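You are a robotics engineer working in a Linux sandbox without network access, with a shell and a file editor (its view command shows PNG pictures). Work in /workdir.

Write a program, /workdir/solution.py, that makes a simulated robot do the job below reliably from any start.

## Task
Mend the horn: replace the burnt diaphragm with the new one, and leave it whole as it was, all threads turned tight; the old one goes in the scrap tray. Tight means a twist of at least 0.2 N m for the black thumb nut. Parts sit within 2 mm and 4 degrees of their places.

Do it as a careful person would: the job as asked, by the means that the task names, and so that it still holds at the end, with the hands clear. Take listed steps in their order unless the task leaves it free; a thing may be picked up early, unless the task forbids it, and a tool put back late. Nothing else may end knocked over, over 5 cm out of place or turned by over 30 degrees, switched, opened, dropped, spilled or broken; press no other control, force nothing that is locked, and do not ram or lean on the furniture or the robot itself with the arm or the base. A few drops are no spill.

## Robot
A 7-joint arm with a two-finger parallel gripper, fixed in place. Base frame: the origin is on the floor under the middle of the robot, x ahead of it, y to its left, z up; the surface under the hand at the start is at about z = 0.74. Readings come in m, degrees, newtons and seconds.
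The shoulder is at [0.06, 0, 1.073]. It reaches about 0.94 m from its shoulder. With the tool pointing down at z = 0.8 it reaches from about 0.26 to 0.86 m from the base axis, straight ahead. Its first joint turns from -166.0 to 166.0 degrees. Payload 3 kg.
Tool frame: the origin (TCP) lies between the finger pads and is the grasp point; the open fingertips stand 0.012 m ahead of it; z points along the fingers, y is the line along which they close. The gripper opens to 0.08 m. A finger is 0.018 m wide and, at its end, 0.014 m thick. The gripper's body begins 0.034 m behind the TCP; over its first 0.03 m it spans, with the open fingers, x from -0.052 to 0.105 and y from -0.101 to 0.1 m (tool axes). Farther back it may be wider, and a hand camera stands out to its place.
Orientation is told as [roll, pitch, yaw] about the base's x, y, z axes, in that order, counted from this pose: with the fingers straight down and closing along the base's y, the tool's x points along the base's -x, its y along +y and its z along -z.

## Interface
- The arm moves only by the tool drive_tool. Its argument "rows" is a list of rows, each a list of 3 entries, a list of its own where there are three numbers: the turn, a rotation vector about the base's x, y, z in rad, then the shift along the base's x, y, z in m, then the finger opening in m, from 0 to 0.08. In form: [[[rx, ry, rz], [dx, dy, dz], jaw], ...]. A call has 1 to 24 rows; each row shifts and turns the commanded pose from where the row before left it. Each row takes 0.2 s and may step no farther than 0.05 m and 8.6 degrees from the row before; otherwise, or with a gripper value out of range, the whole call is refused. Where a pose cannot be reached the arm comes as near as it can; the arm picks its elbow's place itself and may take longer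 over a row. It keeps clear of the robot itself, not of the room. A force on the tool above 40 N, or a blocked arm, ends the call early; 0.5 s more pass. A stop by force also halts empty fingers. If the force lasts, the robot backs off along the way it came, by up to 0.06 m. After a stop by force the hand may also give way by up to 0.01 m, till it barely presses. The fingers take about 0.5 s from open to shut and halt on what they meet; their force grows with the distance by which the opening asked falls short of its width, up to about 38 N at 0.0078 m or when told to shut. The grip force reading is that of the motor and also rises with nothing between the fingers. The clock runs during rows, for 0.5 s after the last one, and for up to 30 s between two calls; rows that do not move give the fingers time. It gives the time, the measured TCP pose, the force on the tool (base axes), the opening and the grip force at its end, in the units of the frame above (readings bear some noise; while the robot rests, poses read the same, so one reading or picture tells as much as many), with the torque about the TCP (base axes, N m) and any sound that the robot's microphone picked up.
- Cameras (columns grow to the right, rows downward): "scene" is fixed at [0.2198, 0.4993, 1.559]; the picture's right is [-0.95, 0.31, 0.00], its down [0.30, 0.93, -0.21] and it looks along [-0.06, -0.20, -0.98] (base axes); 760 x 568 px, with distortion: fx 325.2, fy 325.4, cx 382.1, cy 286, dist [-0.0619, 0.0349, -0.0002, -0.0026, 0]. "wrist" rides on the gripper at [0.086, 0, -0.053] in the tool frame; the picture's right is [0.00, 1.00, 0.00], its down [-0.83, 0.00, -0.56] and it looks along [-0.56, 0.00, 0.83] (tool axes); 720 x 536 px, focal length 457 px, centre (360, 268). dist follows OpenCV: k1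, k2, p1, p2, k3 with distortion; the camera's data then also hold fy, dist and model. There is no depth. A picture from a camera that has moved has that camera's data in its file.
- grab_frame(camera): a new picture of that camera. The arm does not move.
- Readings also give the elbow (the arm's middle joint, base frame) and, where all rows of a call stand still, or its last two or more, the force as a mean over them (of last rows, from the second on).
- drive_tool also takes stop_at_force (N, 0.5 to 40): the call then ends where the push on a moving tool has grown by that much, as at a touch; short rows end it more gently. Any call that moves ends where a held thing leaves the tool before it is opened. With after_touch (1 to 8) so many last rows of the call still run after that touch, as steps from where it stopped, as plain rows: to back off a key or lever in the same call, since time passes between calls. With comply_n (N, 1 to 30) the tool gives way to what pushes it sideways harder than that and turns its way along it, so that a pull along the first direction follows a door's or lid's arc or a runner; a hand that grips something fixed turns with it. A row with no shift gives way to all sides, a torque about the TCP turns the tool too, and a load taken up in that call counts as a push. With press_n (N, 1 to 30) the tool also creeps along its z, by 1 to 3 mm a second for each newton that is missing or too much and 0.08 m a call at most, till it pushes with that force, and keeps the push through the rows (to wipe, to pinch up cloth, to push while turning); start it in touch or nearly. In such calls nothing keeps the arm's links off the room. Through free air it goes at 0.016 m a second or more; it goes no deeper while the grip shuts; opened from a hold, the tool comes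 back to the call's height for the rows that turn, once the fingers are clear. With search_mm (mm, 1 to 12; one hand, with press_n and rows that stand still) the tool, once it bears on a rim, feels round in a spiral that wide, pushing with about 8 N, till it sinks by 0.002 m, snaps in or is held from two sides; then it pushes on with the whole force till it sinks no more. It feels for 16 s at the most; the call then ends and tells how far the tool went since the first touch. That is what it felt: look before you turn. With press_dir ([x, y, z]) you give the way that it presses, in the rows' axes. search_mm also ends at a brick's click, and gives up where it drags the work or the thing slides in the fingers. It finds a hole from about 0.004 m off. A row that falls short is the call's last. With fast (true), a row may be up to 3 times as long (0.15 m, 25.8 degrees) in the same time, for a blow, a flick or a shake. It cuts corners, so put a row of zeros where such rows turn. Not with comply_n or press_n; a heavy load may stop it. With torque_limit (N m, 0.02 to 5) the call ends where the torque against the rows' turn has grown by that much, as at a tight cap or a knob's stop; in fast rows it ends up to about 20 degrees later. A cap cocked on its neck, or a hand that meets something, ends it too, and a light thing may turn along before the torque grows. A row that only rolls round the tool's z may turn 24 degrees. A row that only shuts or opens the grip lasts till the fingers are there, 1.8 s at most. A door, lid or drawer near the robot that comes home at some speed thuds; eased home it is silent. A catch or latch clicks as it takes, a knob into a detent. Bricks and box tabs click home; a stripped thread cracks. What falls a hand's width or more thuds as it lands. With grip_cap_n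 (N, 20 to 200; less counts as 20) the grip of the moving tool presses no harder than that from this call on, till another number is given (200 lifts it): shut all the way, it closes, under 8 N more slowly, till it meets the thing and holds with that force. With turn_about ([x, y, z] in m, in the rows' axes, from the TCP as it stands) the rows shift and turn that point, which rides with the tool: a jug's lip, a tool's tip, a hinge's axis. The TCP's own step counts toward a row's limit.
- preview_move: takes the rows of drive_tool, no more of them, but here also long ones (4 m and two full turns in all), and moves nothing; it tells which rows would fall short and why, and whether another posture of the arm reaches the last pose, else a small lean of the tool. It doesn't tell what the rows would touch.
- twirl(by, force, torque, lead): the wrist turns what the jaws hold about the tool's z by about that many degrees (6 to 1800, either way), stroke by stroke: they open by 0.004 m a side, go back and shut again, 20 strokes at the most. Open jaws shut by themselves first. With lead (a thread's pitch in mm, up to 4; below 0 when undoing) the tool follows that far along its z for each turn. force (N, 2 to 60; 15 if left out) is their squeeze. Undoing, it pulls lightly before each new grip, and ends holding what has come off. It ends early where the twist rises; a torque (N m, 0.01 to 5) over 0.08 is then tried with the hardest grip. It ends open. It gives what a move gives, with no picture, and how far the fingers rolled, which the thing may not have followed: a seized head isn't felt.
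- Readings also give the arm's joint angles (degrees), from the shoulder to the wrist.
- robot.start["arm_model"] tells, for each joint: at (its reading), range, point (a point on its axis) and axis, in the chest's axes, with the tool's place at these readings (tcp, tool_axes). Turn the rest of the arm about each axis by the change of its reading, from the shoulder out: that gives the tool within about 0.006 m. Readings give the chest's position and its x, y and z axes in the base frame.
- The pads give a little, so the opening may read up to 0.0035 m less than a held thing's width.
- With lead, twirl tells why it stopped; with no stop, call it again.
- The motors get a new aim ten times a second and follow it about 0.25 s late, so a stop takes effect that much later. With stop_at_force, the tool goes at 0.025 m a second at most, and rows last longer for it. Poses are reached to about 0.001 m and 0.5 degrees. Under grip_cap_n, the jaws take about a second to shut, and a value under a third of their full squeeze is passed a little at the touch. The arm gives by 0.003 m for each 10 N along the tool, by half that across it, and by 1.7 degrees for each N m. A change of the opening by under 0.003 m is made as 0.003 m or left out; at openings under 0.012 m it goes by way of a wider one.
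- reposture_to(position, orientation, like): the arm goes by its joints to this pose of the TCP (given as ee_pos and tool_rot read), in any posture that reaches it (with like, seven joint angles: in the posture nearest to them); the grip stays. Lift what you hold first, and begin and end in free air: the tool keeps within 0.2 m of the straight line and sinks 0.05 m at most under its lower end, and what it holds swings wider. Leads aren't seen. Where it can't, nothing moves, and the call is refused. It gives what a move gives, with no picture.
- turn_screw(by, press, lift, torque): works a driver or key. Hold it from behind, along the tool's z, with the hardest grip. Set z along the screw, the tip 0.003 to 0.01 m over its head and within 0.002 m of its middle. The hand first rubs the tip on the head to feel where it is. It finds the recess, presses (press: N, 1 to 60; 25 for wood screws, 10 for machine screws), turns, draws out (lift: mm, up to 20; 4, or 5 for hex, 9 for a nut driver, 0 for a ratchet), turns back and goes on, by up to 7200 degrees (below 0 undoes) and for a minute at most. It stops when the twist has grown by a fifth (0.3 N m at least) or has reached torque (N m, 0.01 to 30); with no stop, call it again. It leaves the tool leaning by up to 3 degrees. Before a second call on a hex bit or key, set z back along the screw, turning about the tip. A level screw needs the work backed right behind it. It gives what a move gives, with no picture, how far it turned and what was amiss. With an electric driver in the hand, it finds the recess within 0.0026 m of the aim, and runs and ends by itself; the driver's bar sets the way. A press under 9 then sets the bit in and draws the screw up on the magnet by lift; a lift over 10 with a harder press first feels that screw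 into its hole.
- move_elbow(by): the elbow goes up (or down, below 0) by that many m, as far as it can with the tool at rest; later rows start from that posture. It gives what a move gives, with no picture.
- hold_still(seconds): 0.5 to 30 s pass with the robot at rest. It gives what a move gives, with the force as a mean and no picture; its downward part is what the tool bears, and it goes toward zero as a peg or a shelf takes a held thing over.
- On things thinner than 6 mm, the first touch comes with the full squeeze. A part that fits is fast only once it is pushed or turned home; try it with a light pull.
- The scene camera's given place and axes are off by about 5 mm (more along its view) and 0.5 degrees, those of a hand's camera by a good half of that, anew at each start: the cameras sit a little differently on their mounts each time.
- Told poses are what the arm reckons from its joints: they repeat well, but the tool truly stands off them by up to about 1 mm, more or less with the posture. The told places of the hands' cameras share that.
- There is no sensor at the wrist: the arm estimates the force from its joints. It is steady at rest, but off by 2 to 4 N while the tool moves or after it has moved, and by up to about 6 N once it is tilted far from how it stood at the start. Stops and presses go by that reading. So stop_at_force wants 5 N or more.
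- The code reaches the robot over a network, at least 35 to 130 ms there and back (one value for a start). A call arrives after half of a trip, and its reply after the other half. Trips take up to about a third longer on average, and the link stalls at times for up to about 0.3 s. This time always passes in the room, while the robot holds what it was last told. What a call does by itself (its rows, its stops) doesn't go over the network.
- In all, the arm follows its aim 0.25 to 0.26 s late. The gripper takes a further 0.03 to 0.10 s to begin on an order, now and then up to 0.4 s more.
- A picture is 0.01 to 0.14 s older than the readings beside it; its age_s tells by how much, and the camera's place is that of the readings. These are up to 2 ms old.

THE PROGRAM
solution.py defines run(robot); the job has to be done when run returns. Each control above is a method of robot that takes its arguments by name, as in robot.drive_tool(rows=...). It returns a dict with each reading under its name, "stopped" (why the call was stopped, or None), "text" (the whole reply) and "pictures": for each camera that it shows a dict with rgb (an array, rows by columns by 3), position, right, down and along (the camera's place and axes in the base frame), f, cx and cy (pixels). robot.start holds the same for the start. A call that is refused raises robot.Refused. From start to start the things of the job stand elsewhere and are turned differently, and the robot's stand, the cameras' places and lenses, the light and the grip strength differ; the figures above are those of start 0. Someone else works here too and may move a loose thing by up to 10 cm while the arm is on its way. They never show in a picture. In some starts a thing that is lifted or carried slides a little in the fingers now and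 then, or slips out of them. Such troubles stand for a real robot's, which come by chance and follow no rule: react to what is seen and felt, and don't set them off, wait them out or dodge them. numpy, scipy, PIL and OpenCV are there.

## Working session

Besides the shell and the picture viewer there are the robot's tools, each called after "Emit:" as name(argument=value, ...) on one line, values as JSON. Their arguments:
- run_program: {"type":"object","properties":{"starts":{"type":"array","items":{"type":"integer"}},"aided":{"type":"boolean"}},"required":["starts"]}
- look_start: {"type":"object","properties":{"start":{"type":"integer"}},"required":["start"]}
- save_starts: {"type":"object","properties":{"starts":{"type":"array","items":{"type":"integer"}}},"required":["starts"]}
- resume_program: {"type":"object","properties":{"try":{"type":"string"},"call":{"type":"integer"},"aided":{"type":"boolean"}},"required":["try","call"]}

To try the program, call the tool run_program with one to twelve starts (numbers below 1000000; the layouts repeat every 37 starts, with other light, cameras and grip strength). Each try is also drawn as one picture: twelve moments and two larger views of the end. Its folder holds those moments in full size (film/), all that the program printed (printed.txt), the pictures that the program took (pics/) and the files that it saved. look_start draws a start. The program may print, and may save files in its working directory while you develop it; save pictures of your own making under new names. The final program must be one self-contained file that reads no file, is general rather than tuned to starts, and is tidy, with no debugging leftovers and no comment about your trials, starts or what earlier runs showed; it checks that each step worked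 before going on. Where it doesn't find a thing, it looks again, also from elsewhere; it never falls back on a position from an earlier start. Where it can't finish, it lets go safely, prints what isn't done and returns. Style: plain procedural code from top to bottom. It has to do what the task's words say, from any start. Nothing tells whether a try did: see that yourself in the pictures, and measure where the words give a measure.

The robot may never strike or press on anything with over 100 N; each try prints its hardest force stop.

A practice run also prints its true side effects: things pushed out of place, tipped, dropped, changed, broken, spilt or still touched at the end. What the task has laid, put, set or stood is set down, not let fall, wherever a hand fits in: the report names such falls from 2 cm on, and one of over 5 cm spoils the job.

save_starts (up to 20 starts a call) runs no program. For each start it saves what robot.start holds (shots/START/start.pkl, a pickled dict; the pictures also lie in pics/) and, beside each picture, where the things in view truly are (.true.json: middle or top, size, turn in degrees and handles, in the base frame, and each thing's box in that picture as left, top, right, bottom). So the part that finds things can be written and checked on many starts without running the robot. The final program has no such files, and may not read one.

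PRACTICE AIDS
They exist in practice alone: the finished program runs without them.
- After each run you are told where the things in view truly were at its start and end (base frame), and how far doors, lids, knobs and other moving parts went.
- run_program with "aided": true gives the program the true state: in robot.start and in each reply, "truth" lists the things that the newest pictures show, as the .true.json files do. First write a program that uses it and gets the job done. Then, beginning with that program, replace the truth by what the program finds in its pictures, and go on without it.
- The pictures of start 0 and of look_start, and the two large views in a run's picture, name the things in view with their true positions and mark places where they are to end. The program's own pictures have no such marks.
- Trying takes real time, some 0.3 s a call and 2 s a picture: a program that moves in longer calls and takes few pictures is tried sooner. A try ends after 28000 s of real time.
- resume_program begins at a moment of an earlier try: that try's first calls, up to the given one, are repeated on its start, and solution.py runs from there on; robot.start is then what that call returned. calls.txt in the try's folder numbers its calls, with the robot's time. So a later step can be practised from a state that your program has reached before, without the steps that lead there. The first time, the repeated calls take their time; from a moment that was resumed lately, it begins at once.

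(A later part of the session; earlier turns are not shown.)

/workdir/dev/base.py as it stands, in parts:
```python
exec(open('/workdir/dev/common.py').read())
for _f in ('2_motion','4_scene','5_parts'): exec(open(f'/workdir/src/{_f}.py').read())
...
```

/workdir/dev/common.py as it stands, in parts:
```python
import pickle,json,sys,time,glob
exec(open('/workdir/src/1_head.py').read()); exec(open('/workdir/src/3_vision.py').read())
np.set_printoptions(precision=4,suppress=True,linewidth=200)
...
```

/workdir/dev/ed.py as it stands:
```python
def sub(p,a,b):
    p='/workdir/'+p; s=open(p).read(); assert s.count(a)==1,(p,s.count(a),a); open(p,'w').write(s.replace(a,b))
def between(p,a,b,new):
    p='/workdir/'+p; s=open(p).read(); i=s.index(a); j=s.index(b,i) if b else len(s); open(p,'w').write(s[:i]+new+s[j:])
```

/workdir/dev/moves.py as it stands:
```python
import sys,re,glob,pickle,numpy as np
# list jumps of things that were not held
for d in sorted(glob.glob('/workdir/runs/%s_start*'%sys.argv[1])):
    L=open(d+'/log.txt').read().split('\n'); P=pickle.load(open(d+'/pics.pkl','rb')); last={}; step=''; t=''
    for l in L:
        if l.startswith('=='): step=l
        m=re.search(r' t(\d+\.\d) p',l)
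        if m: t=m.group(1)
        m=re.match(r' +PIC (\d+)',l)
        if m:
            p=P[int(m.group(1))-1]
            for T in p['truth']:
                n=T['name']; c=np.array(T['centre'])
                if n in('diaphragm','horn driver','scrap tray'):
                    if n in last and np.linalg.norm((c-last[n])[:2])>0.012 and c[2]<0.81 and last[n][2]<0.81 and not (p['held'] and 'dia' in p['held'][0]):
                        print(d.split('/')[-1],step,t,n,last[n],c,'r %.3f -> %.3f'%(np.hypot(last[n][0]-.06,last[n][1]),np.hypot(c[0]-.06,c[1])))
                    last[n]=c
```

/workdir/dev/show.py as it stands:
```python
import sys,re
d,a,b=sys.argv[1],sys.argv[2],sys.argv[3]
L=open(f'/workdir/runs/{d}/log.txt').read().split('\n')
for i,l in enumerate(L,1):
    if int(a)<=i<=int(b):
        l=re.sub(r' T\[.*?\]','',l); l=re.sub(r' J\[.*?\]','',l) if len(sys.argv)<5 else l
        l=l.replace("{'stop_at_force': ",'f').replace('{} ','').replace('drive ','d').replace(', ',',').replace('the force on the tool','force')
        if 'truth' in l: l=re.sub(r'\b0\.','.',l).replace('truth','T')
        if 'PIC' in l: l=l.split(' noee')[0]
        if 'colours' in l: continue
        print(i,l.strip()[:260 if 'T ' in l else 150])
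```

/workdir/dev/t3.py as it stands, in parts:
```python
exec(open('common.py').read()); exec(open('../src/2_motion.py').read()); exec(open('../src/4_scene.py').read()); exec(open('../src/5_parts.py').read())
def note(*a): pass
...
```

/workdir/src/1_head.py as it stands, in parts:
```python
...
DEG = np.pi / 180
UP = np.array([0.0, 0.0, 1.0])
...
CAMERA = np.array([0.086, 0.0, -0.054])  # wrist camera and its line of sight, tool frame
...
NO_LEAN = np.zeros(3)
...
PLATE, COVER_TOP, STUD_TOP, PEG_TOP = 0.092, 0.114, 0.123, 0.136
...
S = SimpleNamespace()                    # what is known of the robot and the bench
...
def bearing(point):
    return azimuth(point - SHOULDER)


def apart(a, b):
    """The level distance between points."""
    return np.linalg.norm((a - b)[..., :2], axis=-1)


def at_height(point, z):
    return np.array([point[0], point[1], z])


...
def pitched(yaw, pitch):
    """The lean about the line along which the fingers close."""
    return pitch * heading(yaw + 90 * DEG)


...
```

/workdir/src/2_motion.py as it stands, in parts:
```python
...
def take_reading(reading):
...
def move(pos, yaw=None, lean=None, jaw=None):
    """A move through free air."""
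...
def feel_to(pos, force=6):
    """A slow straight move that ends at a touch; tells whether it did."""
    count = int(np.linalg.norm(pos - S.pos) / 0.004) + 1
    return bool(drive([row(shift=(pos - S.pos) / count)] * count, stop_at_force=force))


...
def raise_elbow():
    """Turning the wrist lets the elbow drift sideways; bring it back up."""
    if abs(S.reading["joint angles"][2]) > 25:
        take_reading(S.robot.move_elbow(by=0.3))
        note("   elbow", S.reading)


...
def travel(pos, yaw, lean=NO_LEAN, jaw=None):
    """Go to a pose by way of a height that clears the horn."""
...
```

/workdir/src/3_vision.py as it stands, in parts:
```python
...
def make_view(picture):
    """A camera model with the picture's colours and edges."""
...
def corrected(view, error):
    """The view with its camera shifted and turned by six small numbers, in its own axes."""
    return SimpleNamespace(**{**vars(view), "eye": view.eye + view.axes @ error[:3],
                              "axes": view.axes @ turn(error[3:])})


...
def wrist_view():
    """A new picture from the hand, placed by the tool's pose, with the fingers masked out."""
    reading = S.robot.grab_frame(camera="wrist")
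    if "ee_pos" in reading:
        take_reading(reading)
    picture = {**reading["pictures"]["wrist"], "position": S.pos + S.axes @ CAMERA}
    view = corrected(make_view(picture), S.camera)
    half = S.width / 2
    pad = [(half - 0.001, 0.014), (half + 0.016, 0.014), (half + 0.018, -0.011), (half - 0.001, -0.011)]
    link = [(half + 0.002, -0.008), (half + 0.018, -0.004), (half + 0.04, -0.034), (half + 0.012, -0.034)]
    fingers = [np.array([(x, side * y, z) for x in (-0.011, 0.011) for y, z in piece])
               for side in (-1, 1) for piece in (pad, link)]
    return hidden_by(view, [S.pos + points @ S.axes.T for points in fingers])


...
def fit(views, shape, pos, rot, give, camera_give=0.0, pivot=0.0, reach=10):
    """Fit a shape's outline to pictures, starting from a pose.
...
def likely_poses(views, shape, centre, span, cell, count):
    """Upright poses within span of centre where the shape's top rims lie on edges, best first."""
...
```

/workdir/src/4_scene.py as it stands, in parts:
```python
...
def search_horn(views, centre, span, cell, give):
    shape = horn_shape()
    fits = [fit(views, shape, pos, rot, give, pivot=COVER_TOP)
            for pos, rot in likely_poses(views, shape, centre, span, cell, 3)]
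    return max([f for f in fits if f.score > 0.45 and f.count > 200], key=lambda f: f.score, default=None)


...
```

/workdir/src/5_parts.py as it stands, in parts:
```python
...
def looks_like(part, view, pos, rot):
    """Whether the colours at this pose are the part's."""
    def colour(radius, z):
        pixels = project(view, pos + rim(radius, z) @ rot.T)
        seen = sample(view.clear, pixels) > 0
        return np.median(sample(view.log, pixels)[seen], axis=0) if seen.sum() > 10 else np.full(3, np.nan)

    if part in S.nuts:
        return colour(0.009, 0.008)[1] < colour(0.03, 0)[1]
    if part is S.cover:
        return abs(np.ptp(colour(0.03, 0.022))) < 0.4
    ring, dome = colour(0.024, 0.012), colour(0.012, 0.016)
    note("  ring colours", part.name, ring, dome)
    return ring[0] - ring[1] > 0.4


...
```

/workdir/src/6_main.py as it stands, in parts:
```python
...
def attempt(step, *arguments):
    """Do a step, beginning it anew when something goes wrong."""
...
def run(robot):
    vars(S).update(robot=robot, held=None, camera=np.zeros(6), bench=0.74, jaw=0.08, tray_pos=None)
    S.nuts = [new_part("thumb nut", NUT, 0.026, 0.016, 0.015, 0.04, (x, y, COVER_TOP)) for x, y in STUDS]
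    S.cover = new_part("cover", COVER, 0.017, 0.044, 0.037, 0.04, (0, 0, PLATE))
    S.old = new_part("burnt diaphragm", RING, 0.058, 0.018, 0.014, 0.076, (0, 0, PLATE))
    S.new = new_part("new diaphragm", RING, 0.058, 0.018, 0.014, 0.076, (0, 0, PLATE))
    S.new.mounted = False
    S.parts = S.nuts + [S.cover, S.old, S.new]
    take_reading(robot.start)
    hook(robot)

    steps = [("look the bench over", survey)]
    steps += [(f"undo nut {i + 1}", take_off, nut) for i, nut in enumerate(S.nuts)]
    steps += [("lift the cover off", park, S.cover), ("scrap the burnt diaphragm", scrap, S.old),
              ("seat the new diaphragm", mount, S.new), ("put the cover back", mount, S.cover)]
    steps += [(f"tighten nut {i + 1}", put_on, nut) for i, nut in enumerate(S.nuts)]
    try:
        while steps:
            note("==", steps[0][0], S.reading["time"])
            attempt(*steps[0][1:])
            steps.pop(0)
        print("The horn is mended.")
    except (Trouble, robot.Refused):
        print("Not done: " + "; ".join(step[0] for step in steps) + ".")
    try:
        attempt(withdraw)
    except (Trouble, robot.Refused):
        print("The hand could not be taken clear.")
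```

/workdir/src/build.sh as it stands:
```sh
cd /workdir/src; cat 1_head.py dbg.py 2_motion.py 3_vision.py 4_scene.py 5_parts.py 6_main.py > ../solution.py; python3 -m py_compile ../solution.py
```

View /workdir/view/a.png

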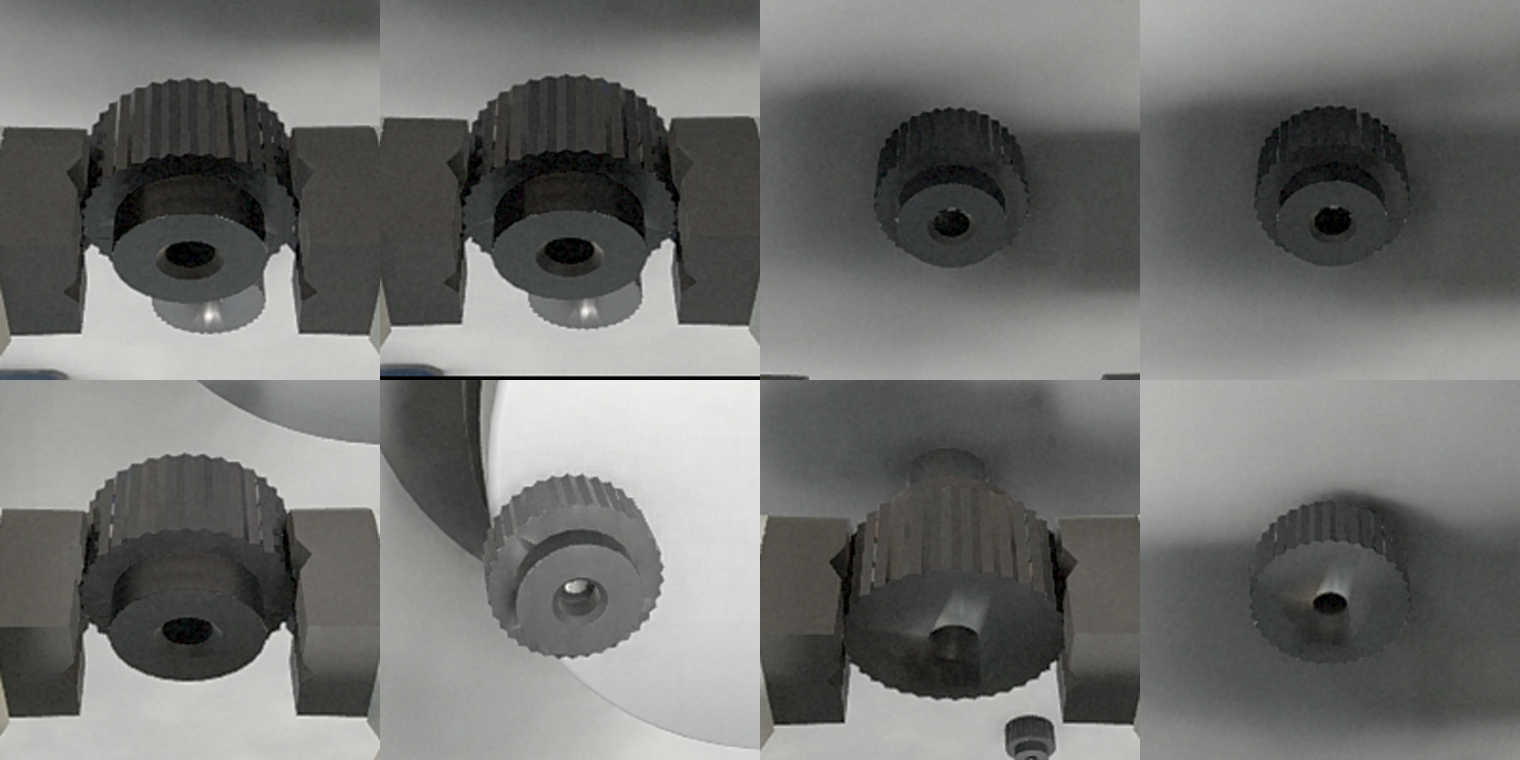

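```bash
cd /workdir; cp -r src src_017; cat runs/017_start13/calls.txt | sed -n '1,6p;60,64p'; cat > dev/e1.py <<'E'
exec(open('/workdir/dev/ed.py').read())
sub('src/5_parts.py','return ring[0] - ring[1] > 0.4','return ring[0] - ring[1] > 0.2')
sub('src/4_scene.py','fits = [fit(views, shape, pos, rot, give, pivot=COVER_TOP)\n            for pos, rot in likely_poses(views, shape, centre, span, cell, 3)]',
 'fits = [fit(views, shape, pos, rot, give, pivot=COVER_TOP, reach=reach)\n            for pos, rot in likely_poses(views, shape, centre, span, cell, 3) for reach in (10, 20)]')
E
python3 dev/e1.py
cat > src/dbg.py <<'E'
import pickle,os
LOG=open('log.txt','w')
def note(*a):
    out=[]
    for v in a:
        if isinstance(v,dict) and 'ee_pos' in v:
            snd=[l for l in v['text'].split('\n') if 'sound' in l or 'heard' in l]
            out.append('t%.1f p%s r%s F%s T%s w%.4f g%.0f J%s %s %s'%(v['time'],v['ee_pos'],v['tool_rot'],v['contact_force'],v['ft_torque'],v['gripper_width'],v['finger_force'],[int(j) for j in v['joint angles']],v['stopped'] or '',snd or ''))
        elif isinstance(v,np.ndarray): out.append(str(np.round(v,4).tolist()))
        elif isinstance(v,float): out.append('%.4g'%v)
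        else: out.append(str(v))
    line=' '.join(out); LOG.write(line+'\n'); LOG.flush()
    if line.startswith('=='): dump_state()
D=SimpleNamespace(calls=0,dumps=0,truth=[],fault=None)
def pack():
    d={k:v for k,v in vars(S).items() if k not in ('robot','reading','nuts','cover','old','new','parts','held')}
    return dict(S=d,parts=[dict(vars(p)) for p in S.parts],held=None if S.held is None else [p is S.held for p in S.parts].index(True))
def unpack(st):
    vars(S).update(st['S'])
    for p,q in zip(S.parts,st['parts']): vars(p).update({k:v for k,v in q.items() if k in ('pos','rot','spot','mounted','lost','strokes')})
    S.held=None if st['held'] is None else S.parts[st['held']]
def dump_state():
    pickle.dump(pack(),open('state_%d.pkl'%D.calls,'wb')); LOG.write(' state call %d\n'%D.calls)
def hook(robot):
    grab=robot.grab_frame; cnt=[0]; PICS=[]
    def g(camera):
        r=grab(camera=camera); cnt[0]+=1; D.calls+=1
        note("    PIC",cnt[0],'held',S.held and S.held.name)
        T=[t for t in r.get('truth',[]) if 'centre' in t and t['name'] in ('horn driver','driver cover','black thumb nut','diaphragm','burnt diaphragm','scrap tray')]
        D.truth=T
        if T: note('      truth',' '.join('%s%s y%d t%d;'%(t['name'].split()[-1 if 'horn' not in t['name'] and 'burnt' not in t['name'] else 0][:4],t['centre'],t['yaw'],t['tilt']) for t in T))
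        PICS.append(dict(ee=(S.reading['ee_pos'],S.reading['tool_rot']),cam=S.camera,width=S.width,held=S.held and (S.held.name,S.held_pos,S.held_rot),truth=T,horn=(getattr(S,'horn_pos',None),getattr(S,'horn_rot',None)),mounted=[p.mounted for p in S.parts],pos=[p.pos for p in S.parts],rot=[p.rot for p in S.parts],bench=S.bench,tray=(S.tray_pos,getattr(S,'tray_yaw',0))))
        pickle.dump(PICS,open('pics.pkl','wb'))
        return r
    def counted(k):
        def f(**kw):
            if k=='drive_tool' and D.fault: kw=D.fault(kw)
            r=getattr(robot,k)(**kw); D.calls+=1; return r
        return f
    class W:
        def __getattr__(s,k): return g if k=='grab_frame' else counted(k) if k in ('drive_tool','twirl','move_elbow','reposture_to','hold_still','preview_move') else getattr(robot,k)
    S.robot=W()
E
python3 - <<'E'
exec(open('/workdir/dev/ed.py').read())
sub('src/3_vision.py','''    reading = S.robot.grab_frame(camera="wrist")
    if "ee_pos" in reading:
        take_reading(reading)
    picture = {**reading["pictures"]["wrist"], "position": S.pos + S.axes @ CAMERA}
    view = corrected(make_view(picture), S.camera)''','''    picture = S.robot.grab_frame(camera="wrist")["pictures"]["wrist"]
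    view = corrected(make_view({**picture, "position": S.pos + S.axes @ CAMERA}), S.camera)''')
E
cat > src/exp.sh <<'E'
cd /workdir/src; python3 - "$1" <<'P'
import sys
s=''.join(open(f).read() for f in '1_head.py dbg.py 2_motion.py 3_vision.py 4_scene.py 5_parts.py 6_main.py'.split())
s=s.replace('    hook(robot)\n','    hook(robot)\n    if experiment(): return\n')
open('../solution.py','w').write(s+'\n\n'+open('/workdir/dev/'+sys.argv[1]).read())
P
python3 -m py_compile ../solution.py
E
cat > dev/x1.py <<'E'
def truth_of(name,near):
    T=[t for t in D.truth if t['name']==name]
    return min(T,key=lambda t:apart(np.array(t['centre']),near)) if T else None
def experiment():
    attempt(survey)
    note('==','surveyed')
    spot=S.cover.spot; yaw=bearing(spot)
    # how low the tilted hand gets
    for pitch in (-30,-40,-50,50,60,70):
        y=yaw+(0 if pitch<0 else 180*DEG)
        try:
            y=yaw+(-70*DEG if pitch>0 else 0)
            travel(spot+0.10*UP,y,pitched(y,pitch*DEG),jaw=0.03)
            t=feel_to(spot+0.008*UP,5)
            note('PITCH',pitch,t,(S.pos[2]-S.bench)*1e3,S.reading)
            move(spot+0.15*UP)
        except Trouble as e: note('PITCH',pitch,e)
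    move(spot+0.2*UP,yaw,NO_LEAN); raise_elbow()
    attempt(take_off,S.nuts[0])
    note('==','nut parked')
    return True
E
sh src/exp.sh x1.py; grep -n "^ *[0-9]* " runs/017_start5/log.txt | head -0; python3 dev/show.py 017_start5 1 60 | grep -E "survey|T " | tail -2
```

```text
1 1.6 s drive_tool
2 4.9 s drive_tool
3 4.9 s grab_frame
4 10.5 s drive_tool
5 11.3 s drive_tool
6 11.3 s grab_frame
60 132.0 s drive_tool
61 135.6 s drive_tool
62 136.5 s drive_tool
63 137.9 s drive_tool
64 137.9 s grab_frame
47 survey [0.3308,0.5501,0.7399] [0.7546,0.5034,0.7398] [0.3478,0.3951,0.7399]
52 T horn[.536,.451,.801] y51 t0; diap[.754,.504,.749] y65 t0; cove[.536,.451,.854] y51 t0; nut[.5,.479,.862] y52 t0; nut[.529,.405,.862] y52 t0; nut[.578,.468,.862] y52 t0; tray[.33,.55,.752] y0 t0;
```

```bash
cd /workdir; python3 - <<'E'
exec(open('/workdir/dev/ed.py').read())
sub('dev/x1.py',"spot=S.cover.spot;","spot=np.array([0.32,0.42,S.bench]);")
sub('dev/x1.py',"y=yaw+(-70*DEG if pitch>0 else 0)","y=180*DEG*(pitch>0); move(at_height(S.pos,S.bench+0.25),lean=NO_LEAN); move(spot+0.25*UP,y); raise_elbow()")
E
sh src/exp.sh x1.py
```

```text
(no output)
```

Emit:
run_program(starts=[5], aided=true)

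```text
start 5: the program ran to its end; ended at 234 s after 105 calls; force stops 0; side effects: none; picture: runs/018_start5/film.png
truly, at the start (base frame, m): horn driver middle [0.536, 0.451, 0.801], turned 51.0 degrees; diaphragm middle [0.754, 0.504, 0.749], turned 65.0 degrees; driver cover middle [0.536, 0.451, 0.854], turned 51.0 degrees; black thumb nut middle [0.5, 0.479, 0.862], turned 51.0 degrees; black thumb nut middle [0.529, 0.405, 0.862], turned 51.0 degrees; black thumb nut middle [0.578, 0.468, 0.862], turned 51.0 degrees; scrap tray top [0.33, 0.55, 0.744], turned 0.0 degrees
truly, at the end (base frame, m): horn driver middle [0.537, 0.451, 0.801], turned 51.0 degrees; diaphragm middle [0.754, 0.504, 0.749], turned 65.0 degrees; driver cover middle [0.537, 0.451, 0.854], turned 51.0 degrees; black thumb nut middle [0.501, 0.48, 0.862], turned 51.0 degrees; black thumb nut middle [0.53, 0.405, 0.862], turned 51.0 degrees; black thumb nut middle [0.232, 0.44, 0.748], turned 125.0 degrees; scrap tray top [0.33, 0.55, 0.744], turned 0.0 degrees; scrap tray middle [0.33, 0.55, 0.752], turned 0.0 degrees; blue lead middle [0.05, 0.414, 0.743]; test speaker middle [0.05, 0.685, 0.786], turned 0.0 degrees
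```

```bash
cd /workdir; grep -E "PITCH|state|TROUBLE" runs/018_start5/log.txt | cut -c1-220; tail -3 runs/018_start5/calls.txt
```

```text
 state call 23
PITCH -30 True 14.8 t49.6 p[0.3195, 0.4204, 0.7547] r[0.0, -30.3, 0.2] F[-0.4, -0.6, -2.4] T[-0.14, -0.38, -0.12] w0.0301 g0 J[112, 43, -46, 140, -21, -1, 98] stopped in row 23: the force on the tool changed by as much a
PITCH -40 True 23.9 t63.1 p[0.3195, 0.4207, 0.7638] r[0.2, -40.0, -0.1] F[-1.4, 1.1, -3.0] T[-0.03, -0.33, -0.16] w0.0301 g0 J[127, 53, -53, 142, -8, -2, 97] stopped in row 21: the force on the tool changed by as much as
PITCH -50 the arm fell short: None
PITCH 50 True 14.3 t90.2 p[0.3192, 0.4205, 0.7542] r[0.0, 49.8, 179.8] F[-0.6, -1.1, -2.0] T[-0.09, -0.62, -0.05] w0.0301 g0 J[121, 49, -52, 133, -72, 12, -24] stopped in row 24: the force on the tool changed by as much 
PITCH 60 True 21.7 t103.7 p[0.321, 0.4197, 0.7616] r[0.4, 59.8, -179.7] F[-0.9, -0.9, -1.4] T[-0.07, -0.4, 0.13] w0.0301 g0 J[119, 47, -46, 132, -80, 27, -16] stopped in row 21: the force on the tool changed by as much a
PITCH 70 True 32.9 t117.4 p[0.3199, 0.4208, 0.7728] r[0.5, 69.7, -179.7] F[-1.3, -3.7, -1.7] T[0.01, -0.42, 0.19] w0.0301 g0 J[117, 45, -39, 132, -82, 42, -12] stopped in row 19: the force on the tool changed by as much 
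 state call 105
103 233.1 s drive_tool
104 234.3 s drive_tool
105 234.3 s grab_frame
```

```bash
cd /workdir; python3 - <<'E'
import glob,re
import numpy as np
for f in sorted(glob.glob('runs/01[67]*/log.txt')):
    out=[]
    for l in open(f):
        if l.startswith('  held'):
            v=[float(x) for x in re.findall(r'-?\d+\.?\d*(?:e-?\d+)?',l)]
            nm=l.split()[1][:3]
            out.append('%s %.2f(%.1f,%.1f|%.0f)'%(nm,v[0],v[2],v[4],v[5]))
    print(f[5:-8],' '.join(out))
E
grep -h -o "stopped in row [0-9]*: .\{0,60\}" runs/01[67]*/log.txt | sed 's/row [0-9]*//' | sort | uniq -c; sed -n '103p;195p' runs/017_start13/log.txt | cut -c130-
```

```text
016_start11 thu 0.64(0.9,15.1|0) thu 0.61(0.5,15.0|-0) thu 0.66(0.3,15.4|-0) cov 0.77(-0.8,37.0|0) bur 0.85(4.8,14.8|2) new 0.83(-0.9,14.5|1) cov 0.84(1.0,36.8|-0) thu 0.63(0.6,15.0|-0) thu 0.65(0.5,15.1|-0) thu 0.60(0.4,14.7|0)
016_start22 thu 0.65(0.1,14.7|1) thu 0.63(-0.0,14.4|-1) thu 0.67(-0.4,14.6|-1) cov 0.86(0.3,36.5|-0) bur 0.86(5.8,13.3|2) new 0.92(0.7,17.1|17) new 0.84(0.2,14.1|1) cov 0.83(-0.3,37.1|-0) thu 0.59(-0.8,14.8|-1) thu 0.65(-0.7,13.4|-0) thu 0.59(-0.8,14.9|-1)
016_start3 thu 0.52(-0.3,15.2|-1) thu 0.59(-0.2,15.4|-1) thu 0.63(-0.8,14.4|-1) cov 0.75(0.3,36.6|-0) bur 0.47(6.4,16.4|3) new 0.77(0.4,13.8|0) cov 0.79(-0.9,37.4|0) thu 0.53(-0.6,15.3|-1) thu 0.64(-1.1,15.2|-1) thu 0.55(-0.2,14.7|-1)
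016_start5 thu 0.70(-1.0,15.1|-1) thu 0.62(0.8,15.5|-0) thu 0.69(0.3,14.8|-0) cov 0.86(0.6,36.3|-0) bur 0.89(5.7,14.3|2)
017_start0 thu 0.64(0.8,14.8|0) thu 0.70(0.0,14.8|-0) thu 0.60(-0.0,14.5|-0) cov 0.84(0.0,36.7|0) bur 0.93(2.7,16.1|10) new 0.83(0.1,13.9|1) cov 0.85(-0.1,37.1|-0) thu 0.61(-0.7,15.6|-0) thu 0.65(0.5,15.5|-1) thu 0.59(1.0,15.1|0)
017_start13 thu 0.59(0.4,15.2|-0) thu 0.24(-0.1,16.0|-1) thu 0.29(-0.6,15.4|-1) thu 0.66(0.3,15.1|-0) cov 0.84(-0.4,37.1|-0) bur 0.93(3.3,16.0|10) new 0.81(-3.5,16.1|-9) new 0.83(-0.6,14.4|1) cov 0.89(0.1,37.1|0) thu 0.60(0.4,15.0|-1) thu 0.48(-0.1,15.4|-1)
017_start15 thu 0.64(0.6,15.3|-1) thu 0.66(0.6,15.8|-1) thu 0.64(-0.1,14.6|-1) cov 0.83(0.2,36.2|0) bur 0.90(3.1,16.2|10)
017_start16 thu 0.56(0.3,15.0|-0) thu 0.62(-0.0,15.7|-1) thu 0.66(-0.5,15.0|-0) cov 0.76(0.3,36.7|-0) bur 0.89(3.2,15.1|10) new 0.79(-0.4,13.5|0) cov 0.75(-0.1,37.0|0) thu 0.64(0.6,15.8|-1) thu 0.65(-1.1,14.3|-1) thu 0.61(0.1,14.3|-1)
017_start20 thu 0.60(0.7,15.1|-1) thu 0.62(0.2,15.1|-1) thu 0.68(-1.4,14.3|-1) cov 0.85(0.2,36.9|-0) bur 0.89(3.1,15.5|10) new 0.88(-4.6,16.9|32) new 0.88(-4.6,16.9|32) new 0.89(-4.6,17.0|32) new 0.87(-4.6,16.9|32) new 0.91(-4.7,17.0|33) new 0.77(-0.8,13.6|0) cov 0.82(-0.5,36.9|-0) thu 0.63(0.2,14.6|-0) thu 0.64(-0.1,13.8|-0) thu 0.59(0.1,15.2|-0)
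017_start28 thu 0.61(0.9,16.7|-1) thu 0.61(0.6,14.8|-0) thu 0.65(0.1,14.6|-0) cov 0.87(0.2,37.2|-0) bur 0.91(3.3,15.5|10) new 0.80(-0.5,13.7|1) cov 0.89(-0.4,37.3|0) thu 0.64(-0.2,15.5|-1) thu 0.63(-0.1,14.2|-0) thu 0.59(-0.2,15.0|-0)
017_start29 thu 0.66(-0.7,14.7|-1) thu 0.63(0.1,14.6|-1) thu 0.60(-0.3,15.6|-1) cov 0.84(0.5,36.9|-0) bur 0.80(3.3,15.8|10) new 0.68(-1.5,16.5|-17) new 0.77(-0.1,13.6|1) cov 0.86(0.2,36.9|-0) thu 0.58(0.2,14.6|-0) thu 0.60(0.2,15.0|-1) thu 0.58(0.0,15.1|-1)
017_start32 thu 0.64(0.3,14.9|-1) thu 0.62(0.1,15.0|-2) thu 0.62(-0.3,14.7|-1) cov 0.84(0.4,36.4|0) bur 0.90(3.3,15.8|10) new 0.82(-0.4,13.9|1) cov 0.80(0.2,36.9|-0) thu 0.57(-0.1,15.1|-0) thu 0.59(-0.0,15.9|-1) thu 0.57(0.0,15.8|-1)
017_start35 thu 0.68(0.1,15.1|-1) thu 0.64(0.6,14.6|-1) thu 0.64(-0.8,14.5|-1) cov 0.84(0.0,36.4|0) bur 0.88(3.9,15.6|10) new 0.80(0.1,13.2|0) cov 0.81(-0.3,36.0|-0) thu 0.67(0.1,15.3|-0) thu 0.62(-0.2,14.6|-0) thu 0.61(-0.2,15.0|-0)
017_start4 
017_start5 thu 0.60(-0.8,14.4|-1) thu 0.69(1.4,16.1|-0) thu 0.63(0.0,14.7|-1) cov 0.88(-0.4,36.7|-0) bur 0.91(3.2,15.5|10) new 0.74(0.3,16.9|-21) new 0.87(0.6,13.9|0) cov 0.79(0.0,37.3|0) thu 0.60(-0.1,14.8|-0) thu 0.65(0.6,14.6|-0) thu 0.65(0.2,15.8|0)
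017_start8 thu 0.62(0.6,15.3|-1) thu 0.68(0.7,15.3|-1) thu 0.66(0.4,15.6|-1) cov 0.84(0.1,36.2|-0) bur 0.90(2.9,16.2|10)
      4 stopped in : it sank and bears again, or is held from two sides; the comm
    154 stopped in : the force on the tool changed by as much as was asked; the c
      5 stopped in : the force on the tool passed its limit at 40 N (the readings
      3 stopped in : the held thing left the tool; the commanded pose is now the 
, 126, -10, 42, -2] stopped in row 15: the held thing left the tool; the commanded pose is now the measured one ['heard: thud']
46, 133, -11, 39, -36] stopped in row 11: the held thing left the tool; the commanded pose is now the measured one ['heard: thud']
```

```bash
cd /workdir/dev; python3 t4.py | cut -c1-130; python3 moves.py 017 | cut -c1-200; python3 moves.py 016 | cut -c1-200
```

```text
0 0.792 [-0.1846  0.1007] (10, 0, array([49., 41., 88.]), array([72.]), 6) []
1 0.753 [-0.0789  0.1955] (10, 0, array([ 44.,  79., 103.]), array([70.]), 44) []
2 0.57 [0.1862 0.0329] (10, 0, array([ 63., 109.,  52.]), array([197.]), 224) []
3 0.591 [0.1172 0.1135] (10, 0, array([25., 67., 32.]), array([137.]), 203) []
4 0.717 [-0.1561  0.0342] (140, 0, array([32., 68., 32.]), array([52.]), 80) []
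5 0.858 [-0.2075  0.0852] (10, -22, array([38., 13., 60.]), array([8.]), 8) []
6 0.794 [-0.1138  0.1815] (10, -2, array([41., 71., 98.]), array([59.]), 12) []
7 0.749 [-0.1232  0.2037] (10, 0, array([ 55.,  93., 122.]), array([77.]), 49) []
8 0.828 [-0.0846  0.1758] (10, -10, array([26., 59., 84.]), array([69.]), 7) []
9 0.844 [-0.1466  0.1689] (10, -16, array([31., 55., 89.]), array([37.]), 7) []
10 0.833 [-0.1679  0.1711] (10, -12, array([ 44.,  64., 103.]), array([56.]), 8) []
11 0.766 [-0.1735  0.0436] (30, 0, array([22., 20., 60.]), array([57.]), 32) [('horn driver leaflet', [0.306, 0.736, 0.873])]
12 0.798 [-0.1282  0.2212] (10, -2, array([ 67., 109., 138.]), array([88.]), 8) []
13 0.825 [-0.1806  0.1096] (10, -10, array([36., 25., 69.]), array([33.]), 10) []
14 0.803 [-0.154  -0.1426] (10, -4, array([49., 30., 80.]), array([51.]), 11) []
15 0.839 [-0.0991  0.1439] (30, -16, array([15., 51., 74.]), array([57.]), 6) []
16 0.411 [ 0.2404 -0.0081] (10, 0, array([103., 153.,  93.]), array([246.]), 377) []
17 0.518 [0.1158 0.1361] (10, 0, array([29., 75., 39.]), array([145.]), 275) []
18 0.709 [-0.1424  0.1385] (10, 0, array([30., 46., 78.]), array([51.]), 88) []
19 0.589 [0.0621 0.2013] (10, 0, array([39., 89., 86.]), array([135.]), 205) []
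20 0.635 [0.1125 0.1393] (10, 0, array([27., 75., 40.]), array([136.]), 161) []
21 0.687 [-0.1838 -0.0371] (10, 0, array([62., 24., 86.]), array([64.]), 110) []
22 0.852 [-0.1071  0.1761] (0, -18, array([20., 39., 71.]), array([39.]), 5) []
23 0.83 [-0.1266  0.2034] (10, -10, array([ 48.,  88., 117.]), array([65.]), 5) []
24 0.799 [-0.1073  0.245 ] (10, -2, array([ 81., 128., 155.]), array([115.]), 7) []
25 0.801 [-0.1195  0.1815] (10, -4, array([40., 71., 98.]), array([61.]), 12) []
26 0.711 [-0.0935  0.2222] (10, 0, array([ 61., 105., 131.]), array([84.]), 86) []
27 0.566 [0.0913 0.1455] (20, 0, array([26., 71., 31.]), array([133.]), 228) []
28 0.868 [-0.1437  0.2282] (170, 26, array([ 65., 137.,  96.]), array([55.]), 5) []
29 0.842 [-0.116   0.1473] (30, -18, array([25., 58., 83.]), array([43.]), 8) []
30 0.527 [0.1943 0.0525] (10, 0, array([ 73., 119.,  61.]), array([204.]), 266) []
31 0.842 [-0.1108  0.1589] (20, -16, array([23., 57., 83.]), array([56.]), 7) []
32 0.704 [-0.1219  0.1729] (10, 0, array([40., 67., 95.]), array([62.]), 93) []
33 0.704 [-0.1791 -0.031 ] (100, 0, array([23., 59., 80.]), array([65.]), 93) []
34 0.698 [-0.0581  0.2414] (10, 0, array([ 71., 117., 143.]), array([100.]), 98) []
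35 0.779 [-0.2405  0.1461] (10, 0, array([101.,  93., 156.]), array([113.]), 19) []
36 0.713 [-0.1178  0.1382] (40, 0, array([23., 59., 80.]), array([58.]), 84) []
017_start13 == tighten nut 2 714.3 805.3 horn driver [0.486 0.496 0.801] [0.517 0.48  0.801] r 0.654 -> 0.663
017_start15 == seat the new diaphragm 430.7 435.9 diaphragm [0.753 0.473 0.749] [0.766 0.531 0.749] r 0.839 -> 0.883
017_start28 == seat the new diaphragm 427.8 460.9 diaphragm [0.799 0.455 0.749] [0.679 0.429 0.749] r 0.868 -> 0.753
017_start28 == seat the new diaphragm 427.8 464.0 diaphragm [0.679 0.429 0.749] [0.739 0.383 0.749] r 0.753 -> 0.780
017_start32 == seat the new diaphragm 456.9 462.3 diaphragm [ 0.748 -0.151  0.749] [ 0.708 -0.225  0.749] r 0.704 -> 0.686
017_start8 == seat the new diaphragm 442.1 447.9 diaphragm [0.734 0.481 0.749] [0.759 0.576 0.749] r 0.828 -> 0.906
```

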